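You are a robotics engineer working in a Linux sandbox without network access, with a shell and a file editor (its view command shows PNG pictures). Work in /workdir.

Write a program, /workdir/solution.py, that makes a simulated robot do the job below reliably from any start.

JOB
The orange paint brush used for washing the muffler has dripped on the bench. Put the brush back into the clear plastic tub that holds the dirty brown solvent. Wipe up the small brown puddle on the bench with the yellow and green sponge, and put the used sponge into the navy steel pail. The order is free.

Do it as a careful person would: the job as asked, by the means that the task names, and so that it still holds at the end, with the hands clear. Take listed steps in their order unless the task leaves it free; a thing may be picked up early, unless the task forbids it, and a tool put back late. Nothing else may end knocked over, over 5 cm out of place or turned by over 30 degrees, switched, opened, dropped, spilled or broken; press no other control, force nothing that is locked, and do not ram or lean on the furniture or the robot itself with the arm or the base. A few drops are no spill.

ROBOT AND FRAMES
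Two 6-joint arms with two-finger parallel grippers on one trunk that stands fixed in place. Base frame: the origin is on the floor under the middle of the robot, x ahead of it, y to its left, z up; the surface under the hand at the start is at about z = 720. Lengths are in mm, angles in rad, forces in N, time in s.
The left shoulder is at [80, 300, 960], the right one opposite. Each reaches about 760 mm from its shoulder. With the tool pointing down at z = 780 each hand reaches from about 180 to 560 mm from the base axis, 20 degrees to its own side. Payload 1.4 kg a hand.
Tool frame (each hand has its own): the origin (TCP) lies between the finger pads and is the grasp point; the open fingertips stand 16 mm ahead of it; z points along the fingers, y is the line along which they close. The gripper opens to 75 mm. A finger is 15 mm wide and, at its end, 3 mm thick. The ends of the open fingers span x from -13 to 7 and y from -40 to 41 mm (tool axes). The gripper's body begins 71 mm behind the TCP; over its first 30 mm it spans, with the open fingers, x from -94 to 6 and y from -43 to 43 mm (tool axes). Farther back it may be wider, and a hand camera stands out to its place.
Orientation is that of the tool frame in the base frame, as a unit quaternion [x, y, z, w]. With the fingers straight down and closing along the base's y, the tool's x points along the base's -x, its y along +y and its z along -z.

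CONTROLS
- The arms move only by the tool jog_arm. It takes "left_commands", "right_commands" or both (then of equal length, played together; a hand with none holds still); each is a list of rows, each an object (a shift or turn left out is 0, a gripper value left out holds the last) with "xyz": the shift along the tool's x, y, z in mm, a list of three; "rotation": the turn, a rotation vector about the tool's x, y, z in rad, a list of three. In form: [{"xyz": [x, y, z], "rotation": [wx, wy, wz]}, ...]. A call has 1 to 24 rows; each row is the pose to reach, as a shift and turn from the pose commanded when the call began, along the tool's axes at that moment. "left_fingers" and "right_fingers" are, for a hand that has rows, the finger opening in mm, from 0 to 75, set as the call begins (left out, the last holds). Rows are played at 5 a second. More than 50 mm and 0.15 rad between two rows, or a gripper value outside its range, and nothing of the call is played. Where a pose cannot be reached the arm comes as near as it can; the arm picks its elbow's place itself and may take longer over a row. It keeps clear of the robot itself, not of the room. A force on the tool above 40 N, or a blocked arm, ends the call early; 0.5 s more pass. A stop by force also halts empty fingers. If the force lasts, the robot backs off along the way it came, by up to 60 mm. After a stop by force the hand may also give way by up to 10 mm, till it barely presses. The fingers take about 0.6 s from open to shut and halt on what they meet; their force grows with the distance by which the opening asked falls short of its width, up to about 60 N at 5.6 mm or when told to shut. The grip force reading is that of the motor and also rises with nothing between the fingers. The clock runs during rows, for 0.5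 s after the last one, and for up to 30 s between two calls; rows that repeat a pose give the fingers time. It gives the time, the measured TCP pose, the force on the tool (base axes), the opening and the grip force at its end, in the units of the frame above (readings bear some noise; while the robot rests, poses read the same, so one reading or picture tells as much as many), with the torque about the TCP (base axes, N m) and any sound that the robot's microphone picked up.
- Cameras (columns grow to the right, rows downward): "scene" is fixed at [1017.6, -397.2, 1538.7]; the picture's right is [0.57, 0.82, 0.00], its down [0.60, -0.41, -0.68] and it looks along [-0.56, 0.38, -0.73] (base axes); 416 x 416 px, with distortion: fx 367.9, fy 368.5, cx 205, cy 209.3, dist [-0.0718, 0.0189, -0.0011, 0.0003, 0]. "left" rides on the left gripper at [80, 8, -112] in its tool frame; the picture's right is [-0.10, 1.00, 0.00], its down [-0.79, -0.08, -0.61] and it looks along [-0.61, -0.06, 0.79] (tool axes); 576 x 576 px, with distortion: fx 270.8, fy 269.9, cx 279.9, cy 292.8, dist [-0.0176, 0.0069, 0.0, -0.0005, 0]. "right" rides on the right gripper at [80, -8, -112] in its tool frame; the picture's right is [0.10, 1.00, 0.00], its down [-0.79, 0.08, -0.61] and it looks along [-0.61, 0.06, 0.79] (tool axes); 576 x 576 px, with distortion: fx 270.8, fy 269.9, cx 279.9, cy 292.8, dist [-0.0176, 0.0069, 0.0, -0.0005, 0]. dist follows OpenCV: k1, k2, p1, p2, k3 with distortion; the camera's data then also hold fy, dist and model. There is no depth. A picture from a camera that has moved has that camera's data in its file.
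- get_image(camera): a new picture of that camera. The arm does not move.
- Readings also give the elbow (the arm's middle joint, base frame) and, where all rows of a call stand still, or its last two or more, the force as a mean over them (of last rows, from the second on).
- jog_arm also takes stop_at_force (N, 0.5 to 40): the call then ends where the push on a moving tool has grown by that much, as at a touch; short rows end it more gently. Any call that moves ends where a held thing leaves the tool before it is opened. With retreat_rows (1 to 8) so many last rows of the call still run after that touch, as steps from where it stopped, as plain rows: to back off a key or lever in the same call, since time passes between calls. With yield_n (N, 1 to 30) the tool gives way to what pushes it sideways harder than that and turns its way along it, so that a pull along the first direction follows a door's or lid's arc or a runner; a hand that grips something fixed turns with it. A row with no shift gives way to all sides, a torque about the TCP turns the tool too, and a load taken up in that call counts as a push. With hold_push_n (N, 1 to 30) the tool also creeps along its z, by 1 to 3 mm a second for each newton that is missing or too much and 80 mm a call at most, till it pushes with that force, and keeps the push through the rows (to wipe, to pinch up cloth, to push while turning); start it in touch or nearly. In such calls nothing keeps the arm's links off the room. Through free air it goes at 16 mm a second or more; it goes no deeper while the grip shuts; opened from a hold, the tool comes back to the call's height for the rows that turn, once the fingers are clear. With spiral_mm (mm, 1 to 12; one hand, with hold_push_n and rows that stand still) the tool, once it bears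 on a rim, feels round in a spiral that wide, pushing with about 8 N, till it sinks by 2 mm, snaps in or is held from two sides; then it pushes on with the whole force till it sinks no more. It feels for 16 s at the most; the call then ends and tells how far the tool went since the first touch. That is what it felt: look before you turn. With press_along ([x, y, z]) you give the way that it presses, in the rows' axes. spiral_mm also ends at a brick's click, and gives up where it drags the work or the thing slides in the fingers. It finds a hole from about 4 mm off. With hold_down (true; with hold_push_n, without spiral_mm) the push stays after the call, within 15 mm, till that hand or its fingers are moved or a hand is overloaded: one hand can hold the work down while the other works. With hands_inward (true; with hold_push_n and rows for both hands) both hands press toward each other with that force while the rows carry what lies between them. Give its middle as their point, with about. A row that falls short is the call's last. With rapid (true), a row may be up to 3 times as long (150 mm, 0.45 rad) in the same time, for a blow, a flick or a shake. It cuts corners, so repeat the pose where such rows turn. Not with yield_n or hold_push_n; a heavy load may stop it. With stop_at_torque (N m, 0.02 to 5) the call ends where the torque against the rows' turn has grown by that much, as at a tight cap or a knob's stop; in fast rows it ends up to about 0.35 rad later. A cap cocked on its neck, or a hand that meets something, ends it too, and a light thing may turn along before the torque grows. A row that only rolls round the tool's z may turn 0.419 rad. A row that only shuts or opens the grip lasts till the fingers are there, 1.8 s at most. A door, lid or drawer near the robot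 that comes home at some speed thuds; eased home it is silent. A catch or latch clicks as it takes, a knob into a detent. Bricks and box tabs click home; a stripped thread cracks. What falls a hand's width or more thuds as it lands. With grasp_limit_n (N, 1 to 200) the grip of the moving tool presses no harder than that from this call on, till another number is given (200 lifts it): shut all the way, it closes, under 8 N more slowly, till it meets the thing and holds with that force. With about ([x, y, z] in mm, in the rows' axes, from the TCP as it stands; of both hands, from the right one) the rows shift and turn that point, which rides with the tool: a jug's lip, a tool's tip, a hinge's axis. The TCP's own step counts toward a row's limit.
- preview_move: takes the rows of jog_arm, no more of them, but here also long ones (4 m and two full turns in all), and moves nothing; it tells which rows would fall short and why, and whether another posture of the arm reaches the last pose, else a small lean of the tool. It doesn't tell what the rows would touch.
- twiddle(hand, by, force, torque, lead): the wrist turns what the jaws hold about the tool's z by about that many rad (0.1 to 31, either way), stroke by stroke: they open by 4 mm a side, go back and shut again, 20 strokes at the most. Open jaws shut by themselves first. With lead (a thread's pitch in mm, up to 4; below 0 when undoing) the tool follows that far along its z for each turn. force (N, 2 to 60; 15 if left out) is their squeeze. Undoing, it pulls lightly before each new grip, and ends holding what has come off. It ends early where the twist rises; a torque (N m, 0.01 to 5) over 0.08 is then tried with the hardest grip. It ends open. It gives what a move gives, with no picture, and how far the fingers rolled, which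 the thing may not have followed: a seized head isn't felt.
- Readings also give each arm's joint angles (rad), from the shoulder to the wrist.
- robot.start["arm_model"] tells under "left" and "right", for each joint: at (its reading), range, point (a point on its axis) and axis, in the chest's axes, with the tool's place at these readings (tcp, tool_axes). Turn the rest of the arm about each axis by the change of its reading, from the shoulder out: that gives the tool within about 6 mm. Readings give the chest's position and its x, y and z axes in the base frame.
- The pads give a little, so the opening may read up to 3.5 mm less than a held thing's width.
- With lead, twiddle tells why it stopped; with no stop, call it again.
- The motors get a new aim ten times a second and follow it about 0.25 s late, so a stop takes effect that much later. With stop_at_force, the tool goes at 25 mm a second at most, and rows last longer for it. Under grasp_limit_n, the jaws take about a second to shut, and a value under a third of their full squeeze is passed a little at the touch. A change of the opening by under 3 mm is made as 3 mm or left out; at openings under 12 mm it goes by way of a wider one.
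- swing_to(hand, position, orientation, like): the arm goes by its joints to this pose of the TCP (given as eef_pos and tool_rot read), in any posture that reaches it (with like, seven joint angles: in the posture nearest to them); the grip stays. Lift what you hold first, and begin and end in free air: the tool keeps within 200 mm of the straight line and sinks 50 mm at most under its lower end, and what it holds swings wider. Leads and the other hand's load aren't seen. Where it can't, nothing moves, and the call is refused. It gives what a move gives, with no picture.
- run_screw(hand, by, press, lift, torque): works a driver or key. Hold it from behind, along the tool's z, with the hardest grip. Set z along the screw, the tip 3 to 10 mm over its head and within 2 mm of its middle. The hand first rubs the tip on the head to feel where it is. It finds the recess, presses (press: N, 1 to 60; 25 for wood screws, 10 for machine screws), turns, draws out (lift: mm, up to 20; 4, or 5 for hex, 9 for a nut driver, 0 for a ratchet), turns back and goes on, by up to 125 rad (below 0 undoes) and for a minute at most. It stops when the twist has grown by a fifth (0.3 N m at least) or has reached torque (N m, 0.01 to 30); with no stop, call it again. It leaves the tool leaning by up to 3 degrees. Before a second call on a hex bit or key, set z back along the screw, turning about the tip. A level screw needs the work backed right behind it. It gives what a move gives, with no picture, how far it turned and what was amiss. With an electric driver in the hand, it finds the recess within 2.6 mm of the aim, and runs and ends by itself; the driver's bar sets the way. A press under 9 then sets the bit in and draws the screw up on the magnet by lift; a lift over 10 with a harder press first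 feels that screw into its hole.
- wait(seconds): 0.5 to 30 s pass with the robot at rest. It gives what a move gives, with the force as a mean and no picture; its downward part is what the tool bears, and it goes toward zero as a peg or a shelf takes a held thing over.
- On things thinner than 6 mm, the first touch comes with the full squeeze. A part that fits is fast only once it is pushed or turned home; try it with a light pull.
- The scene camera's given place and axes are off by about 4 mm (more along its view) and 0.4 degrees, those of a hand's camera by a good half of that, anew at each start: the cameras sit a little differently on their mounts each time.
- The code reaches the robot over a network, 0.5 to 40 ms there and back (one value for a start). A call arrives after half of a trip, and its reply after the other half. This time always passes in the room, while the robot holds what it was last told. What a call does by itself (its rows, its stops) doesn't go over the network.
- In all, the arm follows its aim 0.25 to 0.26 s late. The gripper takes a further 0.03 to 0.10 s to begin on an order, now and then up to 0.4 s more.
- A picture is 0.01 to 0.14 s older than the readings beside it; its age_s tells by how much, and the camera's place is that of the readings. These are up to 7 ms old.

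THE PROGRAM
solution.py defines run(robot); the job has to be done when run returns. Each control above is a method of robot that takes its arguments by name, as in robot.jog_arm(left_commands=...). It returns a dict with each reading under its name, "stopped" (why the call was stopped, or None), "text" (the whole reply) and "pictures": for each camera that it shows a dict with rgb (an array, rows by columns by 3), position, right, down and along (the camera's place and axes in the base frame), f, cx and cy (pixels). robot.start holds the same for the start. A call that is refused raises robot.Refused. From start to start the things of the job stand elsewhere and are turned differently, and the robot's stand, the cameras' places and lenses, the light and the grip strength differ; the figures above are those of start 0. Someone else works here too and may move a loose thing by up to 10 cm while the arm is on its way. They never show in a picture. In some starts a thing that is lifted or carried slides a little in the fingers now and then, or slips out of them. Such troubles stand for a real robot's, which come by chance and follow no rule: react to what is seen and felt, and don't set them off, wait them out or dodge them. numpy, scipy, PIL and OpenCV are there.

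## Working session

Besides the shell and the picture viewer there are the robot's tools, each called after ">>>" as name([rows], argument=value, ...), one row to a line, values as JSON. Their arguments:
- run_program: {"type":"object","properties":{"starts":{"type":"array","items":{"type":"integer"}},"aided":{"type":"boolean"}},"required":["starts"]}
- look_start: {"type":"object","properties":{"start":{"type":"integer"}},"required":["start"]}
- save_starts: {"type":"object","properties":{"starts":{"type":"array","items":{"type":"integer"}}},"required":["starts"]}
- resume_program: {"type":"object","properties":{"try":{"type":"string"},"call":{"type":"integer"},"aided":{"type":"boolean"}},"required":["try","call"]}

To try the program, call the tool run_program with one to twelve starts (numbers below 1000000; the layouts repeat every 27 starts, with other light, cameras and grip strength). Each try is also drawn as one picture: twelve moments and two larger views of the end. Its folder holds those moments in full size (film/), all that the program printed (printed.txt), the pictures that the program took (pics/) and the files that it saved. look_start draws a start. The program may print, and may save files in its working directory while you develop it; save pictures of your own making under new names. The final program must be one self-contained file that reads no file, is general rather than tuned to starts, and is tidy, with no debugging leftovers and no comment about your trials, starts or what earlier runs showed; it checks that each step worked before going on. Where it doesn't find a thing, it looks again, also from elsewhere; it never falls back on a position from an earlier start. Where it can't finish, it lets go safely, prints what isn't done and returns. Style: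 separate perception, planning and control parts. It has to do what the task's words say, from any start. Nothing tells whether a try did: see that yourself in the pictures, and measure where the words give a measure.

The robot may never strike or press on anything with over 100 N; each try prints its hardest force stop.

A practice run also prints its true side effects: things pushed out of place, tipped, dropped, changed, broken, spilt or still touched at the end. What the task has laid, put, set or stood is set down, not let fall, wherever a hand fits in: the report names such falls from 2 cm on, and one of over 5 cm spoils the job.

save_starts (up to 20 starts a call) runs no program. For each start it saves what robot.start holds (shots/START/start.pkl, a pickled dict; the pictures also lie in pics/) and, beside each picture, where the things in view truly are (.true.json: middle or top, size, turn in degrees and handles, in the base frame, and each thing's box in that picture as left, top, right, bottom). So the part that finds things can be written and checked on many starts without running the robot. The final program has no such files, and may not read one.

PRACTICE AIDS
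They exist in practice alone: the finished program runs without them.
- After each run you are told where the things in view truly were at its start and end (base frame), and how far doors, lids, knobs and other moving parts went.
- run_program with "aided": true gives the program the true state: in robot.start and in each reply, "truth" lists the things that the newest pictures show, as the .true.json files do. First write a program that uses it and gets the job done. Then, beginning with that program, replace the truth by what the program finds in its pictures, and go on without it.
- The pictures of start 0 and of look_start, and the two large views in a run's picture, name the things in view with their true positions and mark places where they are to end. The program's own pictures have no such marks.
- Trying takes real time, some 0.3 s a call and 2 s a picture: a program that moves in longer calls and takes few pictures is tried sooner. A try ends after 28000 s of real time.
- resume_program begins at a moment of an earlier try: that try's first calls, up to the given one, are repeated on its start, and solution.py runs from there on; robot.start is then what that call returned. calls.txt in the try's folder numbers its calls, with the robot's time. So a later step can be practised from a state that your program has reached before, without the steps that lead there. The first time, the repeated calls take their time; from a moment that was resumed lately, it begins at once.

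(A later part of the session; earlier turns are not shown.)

>>> run_program(starts=[18900,18902,18903,18905,18906,18908,18909,18911,18913,18915,18917,18920], aided=true)

```text
start 18900: the program ran to its end; ended at 342 s after 206 calls; force stops 0; side effects: none; picture: runs/039_start18900/film.png
truly, at the start (base frame, mm): orange paint brush middle [449.0, -155.0, 726.0], turned -38.0 degrees; clear plastic tub middle [409.0, 238.0, 749.0], turned 17.0 degrees; sponge middle [616.0, 162.0, 736.0]; navy steel pail middle [696.0, -130.0, 795.0], turned -110.0 degrees; chrome heat shield middle [725.0, 285.0, 728.0], turned -76.0 degrees; exhaust paint lid middle [725.0, 155.0, 722.0], turned -90.0 degrees
truly, at the end (base frame, mm): orange paint brush middle [406.0, 259.0, 761.0], turned -73.0 degrees; clear plastic tub middle [409.0, 238.0, 749.0], turned 17.0 degrees; sponge middle [674.0, -107.0, 740.0]; navy steel pail middle [692.0, -127.0, 795.0], turned -108.0 degrees
DROP brush 0.86 [ 447.3 -125.2  767.6]
DROP sponge 0.25 [590.3 145.3 779.9]
t342 real967 pics63 [('injected drop', 2)]

start 18902: the program ran to its end; ended at 480 s after 313 calls; force stops 0; side effects: orange brush was dropped, not set down; orange paint brush was let fall 8 cm into its place; picture: runs/039_start18902/film.png
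truly, at the start (base frame, mm): orange paint brush middle [411.0, -172.0, 726.0], turned -146.0 degrees; clear plastic tub middle [526.0, 257.0, 749.0], turned 26.0 degrees; sponge middle [654.0, -6.0, 736.0]; navy steel pail middle [627.0, -194.0, 795.0], turned -4.0 degrees; chrome heat shield middle [725.0, 235.0, 728.0], turned -76.0 degrees; exhaust paint lid middle [725.0, 105.0, 722.0], turned -90.0 degrees
truly, at the end (base frame, mm): orange paint brush middle [532.0, 242.0, 759.0], turned 114.0 degrees; clear plastic tub middle [526.0, 257.0, 749.0], turned 26.0 degrees; sponge middle [596.0, -188.0, 740.0]; navy steel pail middle [620.0, -195.0, 795.0], turned -1.0 degrees
DROP brush 0.92 [492.3 246.8 878. ]
DROP sponge 0.53 [637.5   4.7 767.4]
t480 real1259 pics104 [('injected drop', 2), ('the fingers have missed the brush', 4), ('the left arm stopped: stopped in row 7 (left hand): the held thing lef', 1)]

start 18903: the program ran to its end; ended at 399 s after 258 calls; force stops 0; side effects: none; picture: runs/039_start18903/film.png
truly, at the start (base frame, mm): orange paint brush middle [471.0, -221.0, 726.0], turned -15.0 degrees; clear plastic tub middle [529.0, 255.0, 749.0], turned 58.0 degrees; sponge middle [657.0, 58.0, 736.0]; navy steel pail middle [746.0, -108.0, 795.0], turned -172.0 degrees; chrome heat shield middle [775.0, 235.0, 728.0], turned -76.0 degrees
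truly, at the end (base frame, mm): orange paint brush middle [514.0, 266.0, 760.0], turned -33.0 degrees; clear plastic tub middle [529.0, 255.0, 749.0], turned 57.0 degrees; sponge middle [717.0, -96.0, 740.0]; navy steel pail middle [742.0, -103.0, 795.0], turned -176.0 degrees
DROP sponge 0.32 [636.2  58.2 771.9]
t399 real1284 pics78 [('injected drop', 1), ('the left arm stopped: stopped in row 4 (left hand): the held thing lef', 1)]

start 18905: the program ran to its end; ended at 411 s after 264 calls; force stops 0; side effects: none; picture: runs/039_start18905/film.png
truly, at the start (base frame, mm): orange paint brush middle [425.0, -291.0, 726.0], turned 167.0 degrees; clear plastic tub middle [389.0, 253.0, 749.0], turned 134.0 degrees; sponge middle [612.0, 57.0, 736.0]; navy steel pail middle [642.0, -186.0, 795.0], turned -98.0 degrees; chrome heat shield middle [725.0, 235.0, 728.0], turned -76.0 degrees; exhaust paint lid middle [725.0, 105.0, 722.0], turned -90.0 degrees
truly, at the end (base frame, mm): orange paint brush middle [370.0, 243.0, 760.0], turned 45.0 degrees; clear plastic tub middle [389.0, 253.0, 749.0], turned 134.0 degrees; sponge middle [612.0, -179.0, 740.0]; navy steel pail middle [638.0, -184.0, 795.0], turned -89.0 degrees
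DROP sponge 0.57 [612.3  40.9 770.8]
t411 real1116 pics81 [('injected drop', 1), ('the left arm stopped: stopped in row 5 (left hand): the held thing lef', 2), ('the left arm stopped: stopped in row 7 (left hand): the held thing lef', 2)]

start 18906: the program ran to its end; ended at 423 s after 268 calls; force stops 0; side effects: orange brush was dropped, not set down; orange paint brush was let fall 8 cm into its place; picture: runs/039_start18906/film.png
truly, at the start (base frame, mm): orange paint brush middle [386.0, -253.0, 726.0], turned 46.0 degrees; clear plastic tub middle [450.0, 240.0, 749.0], turned 33.0 degrees; sponge middle [608.0, 155.0, 736.0]; navy steel pail middle [685.0, -108.0, 795.0], turned -159.0 degrees; chrome heat shield middle [725.0, 235.0, 728.0], turned -76.0 degrees; exhaust paint lid middle [725.0, 105.0, 722.0], turned -90.0 degrees
truly, at the end (base frame, mm): orange paint brush middle [442.0, 260.0, 761.0], turned -57.0 degrees; clear plastic tub middle [450.0, 240.0, 749.0], turned 33.0 degrees; sponge middle [659.0, -108.0, 740.0]; navy steel pail middle [685.0, -110.0, 795.0], turned -151.0 degrees
DROP brush 0.97 [438.1 241.8 878. ]
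DROP sponge 0.58 [584.4 129.  806.9]
t423 real1304 pics82 [('injected drop', 2)]

start 18908: the program ran to its end; ended at 426 s after 300 calls; force stops 0; side effects: none; picture: runs/039_start18908/film.png
truly, at the start (base frame, mm): orange paint brush middle [390.0, -185.0, 726.0], turned 122.0 degrees; clear plastic tub middle [414.0, 203.0, 749.0], turned -144.0 degrees; sponge middle [591.0, 74.0, 736.0]; navy steel pail middle [588.0, -176.0, 795.0], turned 77.0 degrees; chrome heat shield middle [725.0, 235.0, 728.0], turned -76.0 degrees; exhaust paint lid middle [725.0, 105.0, 722.0], turned -90.0 degrees
truly, at the end (base frame, mm): orange paint brush middle [407.0, 218.0, 759.0], turned -52.0 degrees; clear plastic tub middle [414.0, 203.0, 749.0], turned -144.0 degrees; sponge middle [567.0, -165.0, 740.0]; navy steel pail middle [589.0, -174.0, 795.0], turned 74.0 degrees
DROP brush 0.87 [390.8 -24.6 758.1]
DROP sponge 0.59 [580.8  48.4 769.4]
t426 real1316 pics103 [('injected drop', 2), ('the right arm stopped: stopped in row 6 (right hand): the held thing l', 1)]

start 18909: the program ran to its end; ended at 436 s after 307 calls; force stops 0; side effects: none; picture: runs/039_start18909/film.png
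truly, at the start (base frame, mm): orange paint brush middle [371.0, -296.0, 726.0], turned 116.0 degrees; clear plastic tub middle [406.0, 208.0, 749.0], turned 22.0 degrees; sponge middle [614.0, 64.0, 736.0]; navy steel pail middle [590.0, -191.0, 795.0], turned 63.0 degrees; chrome heat shield middle [725.0, 235.0, 728.0], turned -76.0 degrees; exhaust paint lid middle [725.0, 105.0, 722.0], turned -90.0 degrees
truly, at the end (base frame, mm): orange paint brush middle [400.0, 230.0, 761.0], turned -68.0 degrees; clear plastic tub middle [406.0, 208.0, 749.0], turned 22.0 degrees; sponge middle [583.0, -221.0, 740.0]; navy steel pail middle [585.0, -197.0, 795.0], turned 65.0 degrees
DROP brush 0.59 [402.9 -31.8 778.6]
DROP sponge 0.20 [603.5  57.6 769.1]
t436 real1218 pics104 [('injected drop', 2), ('the right arm stopped: stopped in row 6 (right hand): the held thing l', 1)]

start 18911: the program ran to its end; ended at 371 s after 271 calls; force stops 0; side effects: none; picture: runs/039_start18911/film.png
truly, at the start (base frame, mm): orange paint brush middle [338.0, -131.0, 726.0], turned 66.0 degrees; clear plastic tub middle [414.0, 176.0, 749.0], turned 113.0 degrees; sponge middle [587.0, 83.0, 736.0]; navy steel pail middle [534.0, -155.0, 795.0], turned -108.0 degrees; chrome heat shield middle [675.0, 235.0, 728.0], turned -76.0 degrees; exhaust paint lid middle [675.0, 105.0, 722.0], turned -90.0 degrees; steel parts tray middle [810.0, 245.0, 734.0], turned -88.0 degrees
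truly, at the end (base frame, mm): orange paint brush middle [394.0, 167.0, 761.0], turned 23.0 degrees; clear plastic tub middle [414.0, 176.0, 749.0], turned 113.0 degrees; sponge middle [518.0, -137.0, 740.0]; navy steel pail middle [534.0, -155.0, 795.0], turned -108.0 degrees; chrome heat shield middle [675.0, 235.0, 728.0], turned -76.0 degrees
DROP brush 0.99 [340.8 -32.8 775.4]
DROP sponge 0.41 [559.4  79.5 777.1]
t371 real1168 pics92 [('injected drop', 2)]

start 18913: the program ran to its end; ended at 413 s after 266 calls; force stops 0; side effects: none; picture: runs/039_start18913/film.png
truly, at the start (base frame, mm): orange paint brush middle [427.0, -370.0, 726.0], turned 125.0 degrees; clear plastic tub middle [482.0, 181.0, 749.0], turned -19.0 degrees; sponge middle [620.0, 121.0, 736.0]; navy steel pail middle [662.0, -205.0, 795.0], turned -20.0 degrees; chrome heat shield middle [725.0, 185.0, 728.0], turned -76.0 degrees; exhaust paint lid middle [725.0, 55.0, 722.0], turned -90.0 degrees
truly, at the end (base frame, mm): orange paint brush middle [474.0, 158.0, 761.0], turned 71.0 degrees; clear plastic tub middle [482.0, 181.0, 749.0], turned -19.0 degrees; sponge middle [637.0, -188.0, 740.0]; navy steel pail middle [657.0, -201.0, 795.0], turned -24.0 degrees
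DROP brush 0.60 [429.8  77.4 824.7]
DROP sponge 0.70 [578.4  65.4 798.2]
t413 real1204 pics82 [('injected drop', 2), ('the right arm stopped: stopped in row 6 (right hand): the held thing l', 1)]

start 18915: the program crashed; ended at 944 s after 471 calls; force stops 0; side effects: navy pail was pushed out of place; orange brush was dropped, not set down; orange paint brush was let fall 5 cm into its place; picture: runs/039_start18915/film.png
truly, at the start (base frame, mm): orange paint brush middle [472.0, -306.0, 726.0], turned 148.0 degrees; clear plastic tub middle [475.0, 232.0, 749.0], turned 143.0 degrees; sponge middle [623.0, 127.0, 736.0]; navy steel pail middle [729.0, -107.0, 795.0], turned 29.0 degrees; chrome heat shield middle [775.0, 235.0, 728.0], turned -76.0 degrees
truly, at the end (base frame, mm): orange paint brush middle [451.0, 205.0, 770.0], turned 50.0 degrees; clear plastic tub middle [473.0, 232.0, 749.0], turned 141.0 degrees; sponge middle [429.0, 32.0, 736.0]; navy steel pail middle [547.0, -158.0, 795.0], turned 29.0 degrees; exhaust paint lid middle [775.0, 105.0, 722.0], turned -90.0 degrees; chrome heat shield middle [775.0, 235.0, 728.0], turned -76.0 degrees; copper exhaust gasket middle [850.0, 50.0, 722.0], turned -90.0 degrees
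DROP brush 0.82 [445.3 175.6 857.8]
Not done: the brush is not in the tub (the fingers have missed the brush).
DROP sponge 0.22 [610.1 124.9 769.5]
t944 real2107 pics171 [('CAP', 1), ('injected drop', 2), ('the fingers have missed the brush', 12)]
Traceback (most recent call last):
  File "solution.py", line 2301, in run
    try: _run(_Robot(robot))
         ~~~~^^^^^^^^^^^^^^^
  File "solution.py", line 2217, in run
    trouble = job.attempt(step)
  File "solution.py", line 2034, in attempt
    if step():
       ~~~~^^
  File "solution.py", line 2265, in g
    try: r=f(*a,**k)
           ~^^^^^^^^
  File "solution.py", line 2176, in bin_sponge
    worker.take("sponge", lambda: sponge_for_pail(hand, scene.things["sponge"], scene, GENTLE_FALL)
    ~~~~~~~~~~~^^^^^^^^^^^^^^^^^^^^^^^^^^^^^^^^^^^^^^^^^^^^^^^^^^^^^^^^^^^^^^^^^^^^^^^^^^^^^^^^^^^^
  File "solution.py", line 2265, in g
    try: r=f(*a,**k)
           ~^^^^^^^^
  File "solution.py", line 1886, in take
    arm, grasp = self.close_in(name, plan)
                 ~~~~~~~~~~~~~^^^^^^^^^^^^
  File "solution.py", line 2294, in close_in
    r=_ci(W,name,p); say('  = drift',W.lookout.drift(r[0].hand)[:2]); return r
  File "solution.py", line 1867, in close_in
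    if not self.lookout.sights(name, move.hand) and close and not hidden:
           ~~~~~~~~~~~~~~~~~~~^^^^^^^^^^^^^^^^^
  File "solution.py", line 1694, in sights
    found = self.look(hand).found.get(name)
            ~~~~~~~~~^^^^^^
  File "solution.py", line 2251, in look
    if _T['pics']>170: raise RuntimeError('CAP')
                       ^^^^^^^^^^^^^^^^^^^^^^^^^
RuntimeError: CAP

start 18917: the program ran to its end; ended at 369 s after 234 calls; force stops 0; side effects: none; picture: runs/039_start18917/film.png
truly, at the start (base frame, mm): orange paint brush middle [540.0, -145.0, 726.0], turned 82.0 degrees; clear plastic tub middle [386.0, 206.0, 749.0], turned 85.0 degrees; sponge middle [582.0, 138.0, 736.0]; navy steel pail middle [699.0, -118.0, 795.0], turned -101.0 degrees; chrome heat shield middle [725.0, 235.0, 728.0], turned -76.0 degrees; exhaust paint lid middle [725.0, 105.0, 722.0], turned -90.0 degrees
truly, at the end (base frame, mm): orange paint brush middle [364.0, 209.0, 761.0], turned -5.0 degrees; clear plastic tub middle [386.0, 206.0, 749.0], turned 85.0 degrees; sponge middle [625.0, -54.0, 740.0]; navy steel pail middle [648.0, -57.0, 795.0], turned -98.0 degrees
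DROP brush 0.64 [405.3 117.7 864.2]
DROP sponge 0.59 [541.6 104.6 823.7]
t369 real1137 pics73 [('injected drop', 2), ('the pail has moved', 1)]

start 18920: the program ran to its end; ended at 328 s after 196 calls; force stops 0; side effects: none; picture: runs/039_start18920/film.png
truly, at the start (base frame, mm): orange paint brush middle [377.0, -312.0, 726.0], turned 104.0 degrees; clear plastic tub middle [396.0, 187.0, 749.0], turned -31.0 degrees; sponge middle [591.0, 80.0, 736.0]; navy steel pail middle [686.0, -225.0, 795.0], turned -124.0 degrees; chrome heat shield middle [725.0, 185.0, 728.0], turned -76.0 degrees; exhaust paint lid middle [725.0, 55.0, 722.0], turned -90.0 degrees
truly, at the end (base frame, mm): orange paint brush middle [387.0, 169.0, 760.0], turned 56.0 degrees; clear plastic tub middle [396.0, 187.0, 749.0], turned -31.0 degrees; sponge middle [660.0, -224.0, 740.0]; navy steel pail middle [686.0, -227.0, 795.0], turned -116.0 degrees
DROP brush 0.79 [403.5 111.4 863.4]
DROP sponge 0.47 [563.5  40.4 763.6]
t328 real1009 pics57 [('injected drop', 2), ('the left arm stopped: stopped in row 12 (left hand): the held thing le', 1)]
```

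```bash
cd /workdir && ls src dev && wc -l src/*.py && cat build.sh && cat dev/sum.sh && ls runs | tail -15
```

```text
dev:
ba.py
bafit.py
cam.py
camerr.py
col.py
common.py
data.py
dbg.py
defl.npy
drags.py
e1.py
e2.py
e3.py
e4.py
e5.py
e6.py
e7.py
exp.py
exp_drag.py
exp_drop.py
exp_grip.py
exp_head.py
exp_hook.py
fake.py
fk.sh
lay.py
lib.py
meas.py
mon.sh
mosaic.py
pail1.py
reach1.py
rt.py
runscene.py
runviews.py
sc108.pkl
sc109.pkl
sc110.pkl
sc111.pkl
sc112.pkl
sc113.pkl
sc114.pkl
sc115.pkl
sc116.pkl
sc117.pkl
sc118.pkl
sc119.pkl
sc120.pkl
sc121.pkl
sc122.pkl
sc123.pkl
sc124.pkl
sc125.pkl
sc126.pkl
sc127.pkl
sc128.pkl
sc129.pkl
sc130.pkl
sc131.pkl
sc132.pkl
sc133.pkl
sc134.pkl
scenes.py
shade0.pkl
shade1.pkl
shape.py
src_019
src_021
src_023
src_031
src_034
src_035
src_038
stat.py
sum.sh
t10803.py
t118.py
tcal.py
tcal2.py
tdefl.py
tdet.py
tdrag.py
tdrag2.py
tdrag3.py
tdrag4.py
tedge.py
tfirm.py
tg.py
tg2.py
tlow.py
tmount.py
tplan.py
tpud.py
tpush.py
tshade.py
tshade2.py
tshade3.py
tspare.py
ttub.py
twipe.py
unused.py
vgrasp.py
vis.py
vrem.py
vwipe.py
x1.py

src:
a_geometry.py
b_camera.py
c_things.py
d_shapes.py
e_tasks.py
f_control.py
g_skills.py
h_job.py
   168 src/a_geometry.py
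   248 src/b_camera.py
   437 src/c_things.py
   203 src/d_shapes.py
   473 src/e_tasks.py
   224 src/f_control.py
   257 src/g_skills.py
   210 src/h_job.py
  2220 total
#!/bin/bash
cd /workdir; cat $(ls src/*.py | grep -E "src/[$1]_") "${@:2}" > solution.py
for d in /workdir/runs/$1*/; do echo "== $d"; grep -E '^>>|EXC|^  =|plan ' $d/log.txt | grep -vE '^>> (return_brush|wipe_puddle|bin_sponge|restore_pail)|<< (return_brush|wipe_puddle|bin_sponge|restore_pail)' | sed 's/array//g; s/, {.name.*//; s/  */ /g; s/[()'"'"']//g; s/ [0-9.]*s$//' | tr '\n' ';' | cut -c1-${2:-2500}; echo; done
038_start27004
038_start27023
038_start2704
039_start18900
039_start18902
039_start18903
039_start18905
039_start18906
039_start18908
039_start18909
039_start18911
039_start18913
039_start18915
039_start18917
039_start18920
```

```bash
cd /workdir && cat src/a_*.py src/b_*.py
```

```text
"""Put the brush into the solvent tub, wipe up the puddle, put the sponge into the pail.

Lengths are in mm and angles in rad. Poses are 4 x 4 matrices in the base frame.
The parts are: geometry, perception, planning, control and the job itself.
"""
import contextlib
import copy
import functools
import heapq
import itertools
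import math

import cv2
import numpy as np
from scipy.spatial import ConvexHull
from scipy.spatial.transform import Rotation

# ======================================================================================
# Geometry: poses, the arm's kinematics and the sizes of the things
# ======================================================================================

BENCH = 720.0
HANDS = ("left", "right")
SIDE = {"left": 1.0, "right": -1.0}
UP, LEVEL = np.array([0.0, 0.0, 1.0]), np.array([1.0, 1.0, 0.0])

UPPER_ARM, FOREARM, WRIST_LINK, ELBOW_KINK = 264.0, 252.2, 73.9, 0.24
WRIST_TO_TCP = np.array([44.0, 0.0, 166.5])
JOINT_LOW = np.array([-1.4, -1.0, 0.30, -1.536, -1.536, -2.059])
JOINT_HIGH = np.array([1.4, 2.059, 2.90, 1.536, 1.536, 2.059])
FINGERTIP = 16.0
FULL_OPENING = 75.0

SPONGE_SIZE = np.array([90.0, 60.0, 32.0])
BRUSH_SIZE = np.array([187.0, 28.0, 12.0])
TUB_SIZE = np.array([169.0, 106.0, 58.0])
SOLVENT_LEVEL = 14.0
PAIL_RADIUS, PAIL_HEIGHT, PAIL_FLOOR = 95.0, 150.0, 4.0
RIM_BEAD, RIM_OVERHANG = 3.2, 8.0


def turn(axis, angle):
    """The rotation matrix about the axis "x", "y" or "z"."""
    c, s = math.cos(angle), math.sin(angle)
    if axis == "x":
        return np.array([[1, 0, 0], [0, c, -s], [0, s, c]])
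    if axis == "y":
        return np.array([[c, 0, s], [0, 1, 0], [-s, 0, c]])
    return np.array([[c, -s, 0], [s, c, 0], [0, 0, 1]])


def pose(position=(0, 0, 0), axes=None):
    result = np.eye(4)
    result[:3, 3] = position
    if axes is not None:
        result[:3, :3] = axes
    return result


def flat_pose(x, y, yaw, z=BENCH):
    return pose((x, y, z), turn("z", yaw))


def yaw_of(frame):
    return math.atan2(frame[1, 0], frame[0, 0])


def inverse(frame):
    return pose(-frame[:3, :3].T @ frame[:3, 3], frame[:3, :3].T)


def apply(frame, points):
    return np.asarray(points, float) @ frame[:3, :3].T + frame[:3, 3]


def shifted(frame, shift):
    return pose(frame[:3, 3] + shift, frame[:3, :3])


def twist(vector):
    """The pose for a shift and a rotation vector."""
    return pose(vector[:3], Rotation.from_rotvec(vector[3:]).as_matrix())


def difference(a, b):
    """The shift and rotation vector that lead from pose a to pose b, in the axes of a."""
    step = inverse(a) @ b
    return np.r_[step[:3, 3], cv2.Rodrigues(step[:3, :3])[0].ravel()]


def between(a, b, share):
    return a @ twist(difference(a, b) * share)


def downward(yaw=0.0, lean=0.0, side_lean=0.0):
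    """Tool axes with the fingers down, the hand camera facing along yaw, leaning forward."""
    return turn("z", yaw) @ turn("x", side_lean) @ turn("y", math.pi - lean)


def arm_base(hand):
    return np.array([60.0, 300.0 * SIDE[hand], 960.0])


def opposite(hand):
    return HANDS[1 - HANDS.index(hand)]


def nearer_hand(point):
    return "left" if point[1] > 0 else "right"


def bearing(hand, point):
    base = arm_base(hand)
    return math.atan2(point[1] - base[1], point[0] - base[0])


def arm_chain(hand, joints):
    """The shoulder, elbow, forearm end, wrist centre, wrist motor and the tool's pose."""
    yaw, lift, elbow, pitch, swing, roll = joints
    plane = turn("z", yaw)
    angles = np.array([lift, lift + elbow - ELBOW_KINK, lift + elbow + pitch])
    links = np.c_[np.sin(angles), np.zeros(3), np.cos(angles)] * [[UPPER_ARM], [FOREARM], [WRIST_LINK]]
    places = arm_base(hand) + np.cumsum(np.vstack([[20.0, 0, 0], links]), axis=0) @ plane.T
    wrist = plane @ turn("y", angles[2])
    axes = wrist @ turn("x", -swing) @ turn("z", roll)
    return np.vstack([places, places[3] - 68.0 * wrist[:, 0]]), pose(places[3] + axes @ WRIST_TO_TCP, axes)


def tool_pose(hand, joints):
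    return arm_chain(hand, joints)[1]


def solve_joints(hand, tool):
    """The joint angles for a tool pose, and how far the pose lies beyond the straight arm."""
    wrist = tool[:3, 3] - tool[:3, :3] @ WRIST_TO_TCP - arm_base(hand)
    yaw = math.atan2(wrist[1], wrist[0])
    axes = turn("z", -yaw) @ tool[:3, :3]
    swing = math.asin(min(1.0, max(-1.0, axes[1, 2])))
    slope = math.atan2(axes[0, 2], axes[2, 2]) % (2 * math.pi)
    out = math.hypot(wrist[0], wrist[1]) - 20.0 - WRIST_LINK * math.sin(slope)
    up = wrist[2] - WRIST_LINK * math.cos(slope)
    cosine = (out * out + up * up - UPPER_ARM ** 2 - FOREARM ** 2) / (2 * UPPER_ARM * FOREARM)
    bend = math.acos(min(1.0, max(-1.0, cosine)))
    lift = math.atan2(out, up) - math.atan2(FOREARM * math.sin(bend), UPPER_ARM + FOREARM * math.cos(bend))
    rest = (turn("y", slope) @ turn("x", -swing)).T @ axes
    joints = np.array([yaw, lift, bend + ELBOW_KINK, slope - lift - bend - ELBOW_KINK, swing, yaw_of(rest)])
    return joints, math.hypot(out, up) - UPPER_ARM - FOREARM


def reach(hand, tool, margin=0.07, spare=7.0):
    """The joint angles for a tool pose, or None unless it lies well within the arm's range."""
    joints, beyond = solve_joints(hand, tool)
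    if beyond > -spare or np.any(joints < JOINT_LOW + margin) or np.any(joints > JOINT_HIGH - margin):
        return None
    return joints


def box_corners(low, high):
    return np.array(list(itertools.product(*zip(low, high))), float)


def finger_corners(side, opening):
    """The corners of one wedge-shaped finger in the tool's axes: four at its tip, four at its root."""
    tip = [(x, side * (opening / 2 + y), FINGERTIP) for x in (-13.0, 7.0) for y in (0.0, 3.0)]
    root = [(x, side * (opening / 2 + y), -62.0) for x in (-90.0, 7.0) for y in (0.0, 28.0)]
    return np.array(tip + root)


# ======================================================================================
# Perception: pictures and calibration
# ======================================================================================

WORK_AREA = (220.0, 900.0, -500.0, 440.0)


class Sheet:
    """A level grid of points over the bench on which pictures are laid out."""

    def __init__(self, area=WORK_AREA, cell=1.0):
        self.corner, self.cell = np.array([area[0], area[2]]), cell
        self.x, self.y = np.meshgrid(np.arange(area[0], area[1], cell), np.arange(area[2], area[3], cell))

    @classmethod
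    def around(cls, point, half, cell=1.0):
        return cls((point[0] - half, point[0] + half, point[1] - half, point[1] + half), cell)

    def points(self, height):
        return np.stack([self.x, self.y, np.full_like(self.x, height)], axis=-1)

    def to_bench(self, cells):
        return self.corner + np.asarray(cells, float) * self.cell

    def to_cells(self, points):
        return (np.asarray(points, float)[..., :2] - self.corner) / self.cell


class View:
    """One picture with its lens and its camera's pose, which the calibration refines."""

    def __init__(self, camera, picture):
        self.camera = camera
        self.rgb = np.ascontiguousarray(picture["rgb"], dtype=np.uint8)
        u, _, v = np.linalg.svd(np.array([picture["right"], picture["down"], picture["along"]], float).T)
        self.given = pose(picture["position"], u @ v)
        self.pose = self.given
        self.focal = float(picture["f"])
        self.lens = np.array([[self.focal, 0, picture["cx"]],
                              [0, picture.get("fy", self.focal), picture["cy"]], [0, 0, 1]], float)
        self.distortion = np.array(picture.get("dist", np.zeros(5)), float)
        self.open = np.ones(self.rgb.shape[:2], np.uint8)
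        self.joints, self.colours, self.masks, self.found = None, None, {}, {}

    @property
    def position(self):
        return self.pose[:3, 3]

    def project(self, points):
        local = (np.asarray(points, float) - self.position) @ self.pose[:3, :3]
        depth = np.maximum(local[..., 2], 1e-3)
        x, y = np.clip(local[..., 0] / depth, -1.6, 1.6), np.clip(local[..., 1] / depth, -1.6, 1.6)
        k1, k2, p1, p2, k3 = self.distortion
        r = x * x + y * y
        radial = 1 + r * (k1 + r * (k2 + r * k3))
        column = self.lens[0, 0] * (x * radial + 2 * p1 * x * y + p2 * (r + 2 * x * x)) + self.lens[0, 2]
        row = self.lens[1, 1] * (y * radial + p1 * (r + 2 * y * y) + 2 * p2 * x * y) + self.lens[1, 2]
        return np.where(local[..., 2:] > 1.0, np.stack([column, row], axis=-1), -1000.0)

    def rays(self, pixels):
        """The directions of pixels in the camera's axes."""
        flat = cv2.undistortPoints(np.array(pixels, float).reshape(-1, 1, 2), self.lens, self.distortion)
        return np.c_[flat.reshape(-1, 2), np.ones(len(flat))]

    def land(self, rays, height):
        """Where rays meet the level plane at that height."""
        directions = rays @ self.pose[:3, :3].T
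        return self.position + directions * ((height - self.position[2]) / np.minimum(directions[:, 2:], -1e-3))

    def sample(self, image, points):
        """The image's values at a two-dimensional array of points in space; 0 outside."""
        pixels = self.project(points).astype(np.float32)
        return cv2.remap(image, pixels[..., 0], pixels[..., 1], cv2.INTER_LINEAR)

    def sees(self, points):
        """Whether points fall in the picture and clear of the camera's own hand."""
        points = np.asarray(points, float)
        grid = points if points.ndim == 3 else points.reshape(1, -1, 3)
        return (self.sample(self.open * 255, grid) == 255).reshape(points.shape[:-1])

    def footprint(self, points):
        """The length that one pixel covers on a level surface at these points."""
        offset = np.asarray(points, float) - self.position
        return np.sum(offset ** 2, axis=-1) / (self.focal * np.maximum(-offset[..., 2], 1.0))

    def hide(self, points, grow=3):
        """Marks the outline of a convex body as hidden."""
        local = (points - self.position) @ self.pose[:3, :3]
        pixels = self.project(points[local[:, 2] > 5.0])
        if len(pixels) >= 3:
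            hull = cv2.convexHull(pixels.astype(np.int32))
            cv2.fillConvexPoly(self.open, hull, 0)
            cv2.polylines(self.open, [hull], True, 0, 2 * grow)

    def hide_balls(self, balls):
        """Marks balls (x, y, z, radius) as hidden."""
        depths = (balls[:, :3] - self.position) @ self.pose[:3, 2]
        for pixel, depth, radius in zip(self.project(balls[:, :3]), depths, balls[:, 3]):
            if depth > 40.0:
                cv2.circle(self.open, (int(pixel[0]), int(pixel[1])), int(self.focal * (radius + 8.0) / depth), 0, -1)


def blur(image, sigma):
    return cv2.GaussianBlur(np.asarray(image, np.float32), (0, 0), sigma)


def masked_blur(image, mask, sigma):
    return blur(image * mask, sigma) / (blur(mask, sigma) + 1e-6)


class Calibration:
    """Fits the arms' joint offsets and the cameras' mounts so that all pictures agree on the bench's marks."""

    HAND_SPREAD = np.r_[np.radians([1.5, 0.8, 1.2, 1.5, 1.5, 1.5]), 2.5, 2.5, 3.0, np.radians([0.3] * 3)]
    SCENE_SPREAD = np.r_[4.0, 4.0, 8.0, np.radians([0.4] * 3)]
    HAND_PLAY = np.r_[1.2, 1.2, 1.2, np.radians([0.25] * 3)]
    SCENE_PLAY = np.r_[0.05, 0.05, 0.05, np.radians([0.005] * 3)]
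    SLOTS = {"left": slice(0, 12), "right": slice(12, 24), "scene": slice(24, 30)}
    PARTNERS = 7

    def __init__(self, mounts):
        self.mounts = mounts
        self.spread = np.r_[self.HAND_SPREAD, self.HAND_SPREAD, self.SCENE_SPREAD]
        self.errors = np.zeros(len(self.spread))
        self.views, self.marks, self.pairs = [], [], []
        self.sheet = Sheet(cell=1.25)
        self.sift = cv2.SIFT_create(1200, contrastThreshold=0.02)

    def joint_offsets(self, hand):
        return self.errors[self.SLOTS[hand]][:6]

    def true_pose(self, hand, read):
        return tool_pose(hand, solve_joints(hand, read)[0] + self.joint_offsets(hand))

    def read_pose(self, hand, true):
        return tool_pose(hand, solve_joints(hand, true)[0] - self.joint_offsets(hand))

    def camera_mount(self, hand):
        return self.mounts[hand] @ twist(self.errors[self.SLOTS[hand]][6:])

    def predict(self, view, errors=None):
        own = (self.errors if errors is None else errors)[self.SLOTS[view.camera]]
        if view.camera == "scene":
            return view.given @ twist(own)
        return tool_pose(view.camera, view.joints + own[:6]) @ self.mounts[view.camera] @ twist(own[6:])

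    def add(self, view):
        marks = self._find_marks(view)
        if marks is None:
            return
        found = [(other, self._match(view, marks, other)) for other in range(len(self.views))
                 if "scene" != view.camera or "scene" != self.views[other].camera]
        found = sorted((item for item in found if item[1] is not None),
                       key=lambda item: (self.views[item[0]].camera != "scene", -len(item[1][0])))
        for other, (mine, theirs) in found[:self.PARTNERS]:
            self.pairs.append((len(self.views), other, marks[0][mine], self.marks[other][0][theirs]))
        self.views.append(view)
        self.marks.append(marks)

    def _find_marks(self, view):
        points = self.sheet.points(BENCH)
        usable = view.sees(points) & (view.footprint(points) < 5.0)
        usable = cv2.erode(usable.astype(np.uint8), np.ones((7, 7), np.uint8))
        grey = cv2.cvtColor(view.rgb, cv2.COLOR_RGB2GRAY).astype(np.float32)
        shade = blur(np.log(view.sample(blur(grey, 0.6), points) + 8.0), 0.8)
        detail = np.clip(128 + 500 * (shade - masked_blur(shade, usable, 12)) * usable, 0, 255).astype(np.uint8)
        spots = {}
        for spot in self.sift.detect(detail, usable):
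            spot.angle = 0.0
            spots[spot.pt] = spot
        if len(spots) < 12:
            return None
        spots, looks = self.sift.compute(detail, list(spots.values()))
        places = self.sheet.to_bench([spot.pt for spot in spots])
        return view.rays(view.project(np.c_[places, np.full(len(places), BENCH)])), looks

    def _match(self, view, marks, other):
        here = view.land(marks[0], BENCH)[:, :2]
        there = self.views[other].land(self.marks[other][0], BENCH)[:, :2]
        a, b = marks[1], self.marks[other][1]
        unlike = np.sum(a * a, axis=1)[:, None] + np.sum(b * b, axis=1) - 2 * a @ b.T
        apart = np.sum(here ** 2, axis=1)[:, None] + np.sum(there ** 2, axis=1) - 2 * here @ there.T
        unlike[apart > 70.0 ** 2] = 1e8
        best, second = np.partition(unlike, 1, axis=1)[:, :2].T
        mine = np.flatnonzero((best < 0.64 * second) & (best < 330.0 ** 2))
        if len(mine) < 12:
            return None
        theirs = np.argmin(unlike[mine], axis=1)
        _, agree = cv2.findHomography(here[mine], there[theirs], cv2.RANSAC, 2.0)
        if agree is None or agree.sum() < 12:
            return None
        keep = np.flatnonzero(agree)
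        keep = keep[::len(keep) // 60 + 1]
        return mine[keep], theirs[keep]

    @staticmethod
    def _landing(view, rays):
        """Where rays meet the bench, how that changes with the camera's pose, and its blur."""
        points = view.land(rays, BENCH)
        arms = points - view.position
        axes = view.pose[:3, :3].T
        motion = np.concatenate([np.broadcast_to(axes, (len(arms), 3, 3)), np.cross(axes, arms[:, None])], axis=1)
        slide = motion[..., :2] - motion[..., 2:] * (arms[:, :2] / arms[:, 2:])[:, None]
        return points[:, :2], slide.transpose(0, 2, 1), view.footprint(points)

    def solve(self, rounds=7):
        shared = len(self.errors)
        size = shared + 6 * len(self.views)
        block = [np.arange(6) + shared + 6 * index for index in range(len(self.views))]
        for left_over in reversed(range(rounds)):
            normal, gradient = np.zeros((size, size)), np.zeros(size)

            def account(columns, slopes, misfit):
                normal[np.ix_(columns, columns)] += slopes.T @ slopes
                gradient[columns] += slopes.T @ misfit

            account(np.arange(shared), np.diag(1 / self.spread), self.errors / self.spread)
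            for view, columns in zip(self.views, block):
                play = self.SCENE_PLAY if view.camera == "scene" else self.HAND_PLAY
                own = np.arange(shared)[self.SLOTS[view.camera]]
                expected = self.predict(view)
                slopes = np.array([difference(expected, self.predict(view, self.errors + nudge)) / nudge.sum()
                                   for nudge in np.diag(self.spread * 0.05)[own]]).T
                account(np.r_[own, columns], np.c_[-slopes, np.eye(6)] / play[:, None],
                        difference(expected, view.pose) / play)
            tolerance = max(1.0, 2.5 ** (left_over - 2))
            for a, b, rays_a, rays_b in self.pairs:
                place_a, slope_a, blur_a = self._landing(self.views[a], rays_a)
                place_b, slope_b, blur_b = self._landing(self.views[b], rays_b)
                noise = 0.5 + 0.4 * np.hypot(blur_a, blur_b)
                gap = np.linalg.norm(place_a - place_b, axis=1) / (noise * tolerance)
                weight = 1 / (noise * np.sqrt(1 + gap ** 2))
                slopes = np.concatenate([slope_a, -slope_b], axis=2) * weight[:, None, None]
                account(np.r_[block[a], block[b]], slopes.reshape(-1, 12),
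                        ((place_a - place_b) * weight[:, None]).ravel())
            step = -np.linalg.solve(normal, gradient)
            self.errors = self.errors + step[:shared]
            for view, columns in zip(self.views, block):
                view.pose = view.pose @ twist(step[columns])


def hide_own_hand(view, tool, width):
    for side in (1, -1):
        view.hide(apply(tool, finger_corners(side, width)), grow=6)
    view.hide(apply(tool, box_corners((-94, -46, -101), (6, 46, -65))), grow=7)
    view.hide(apply(tool, box_corners((-75, -35, -200), (-10, 35, -90))), grow=9)
```

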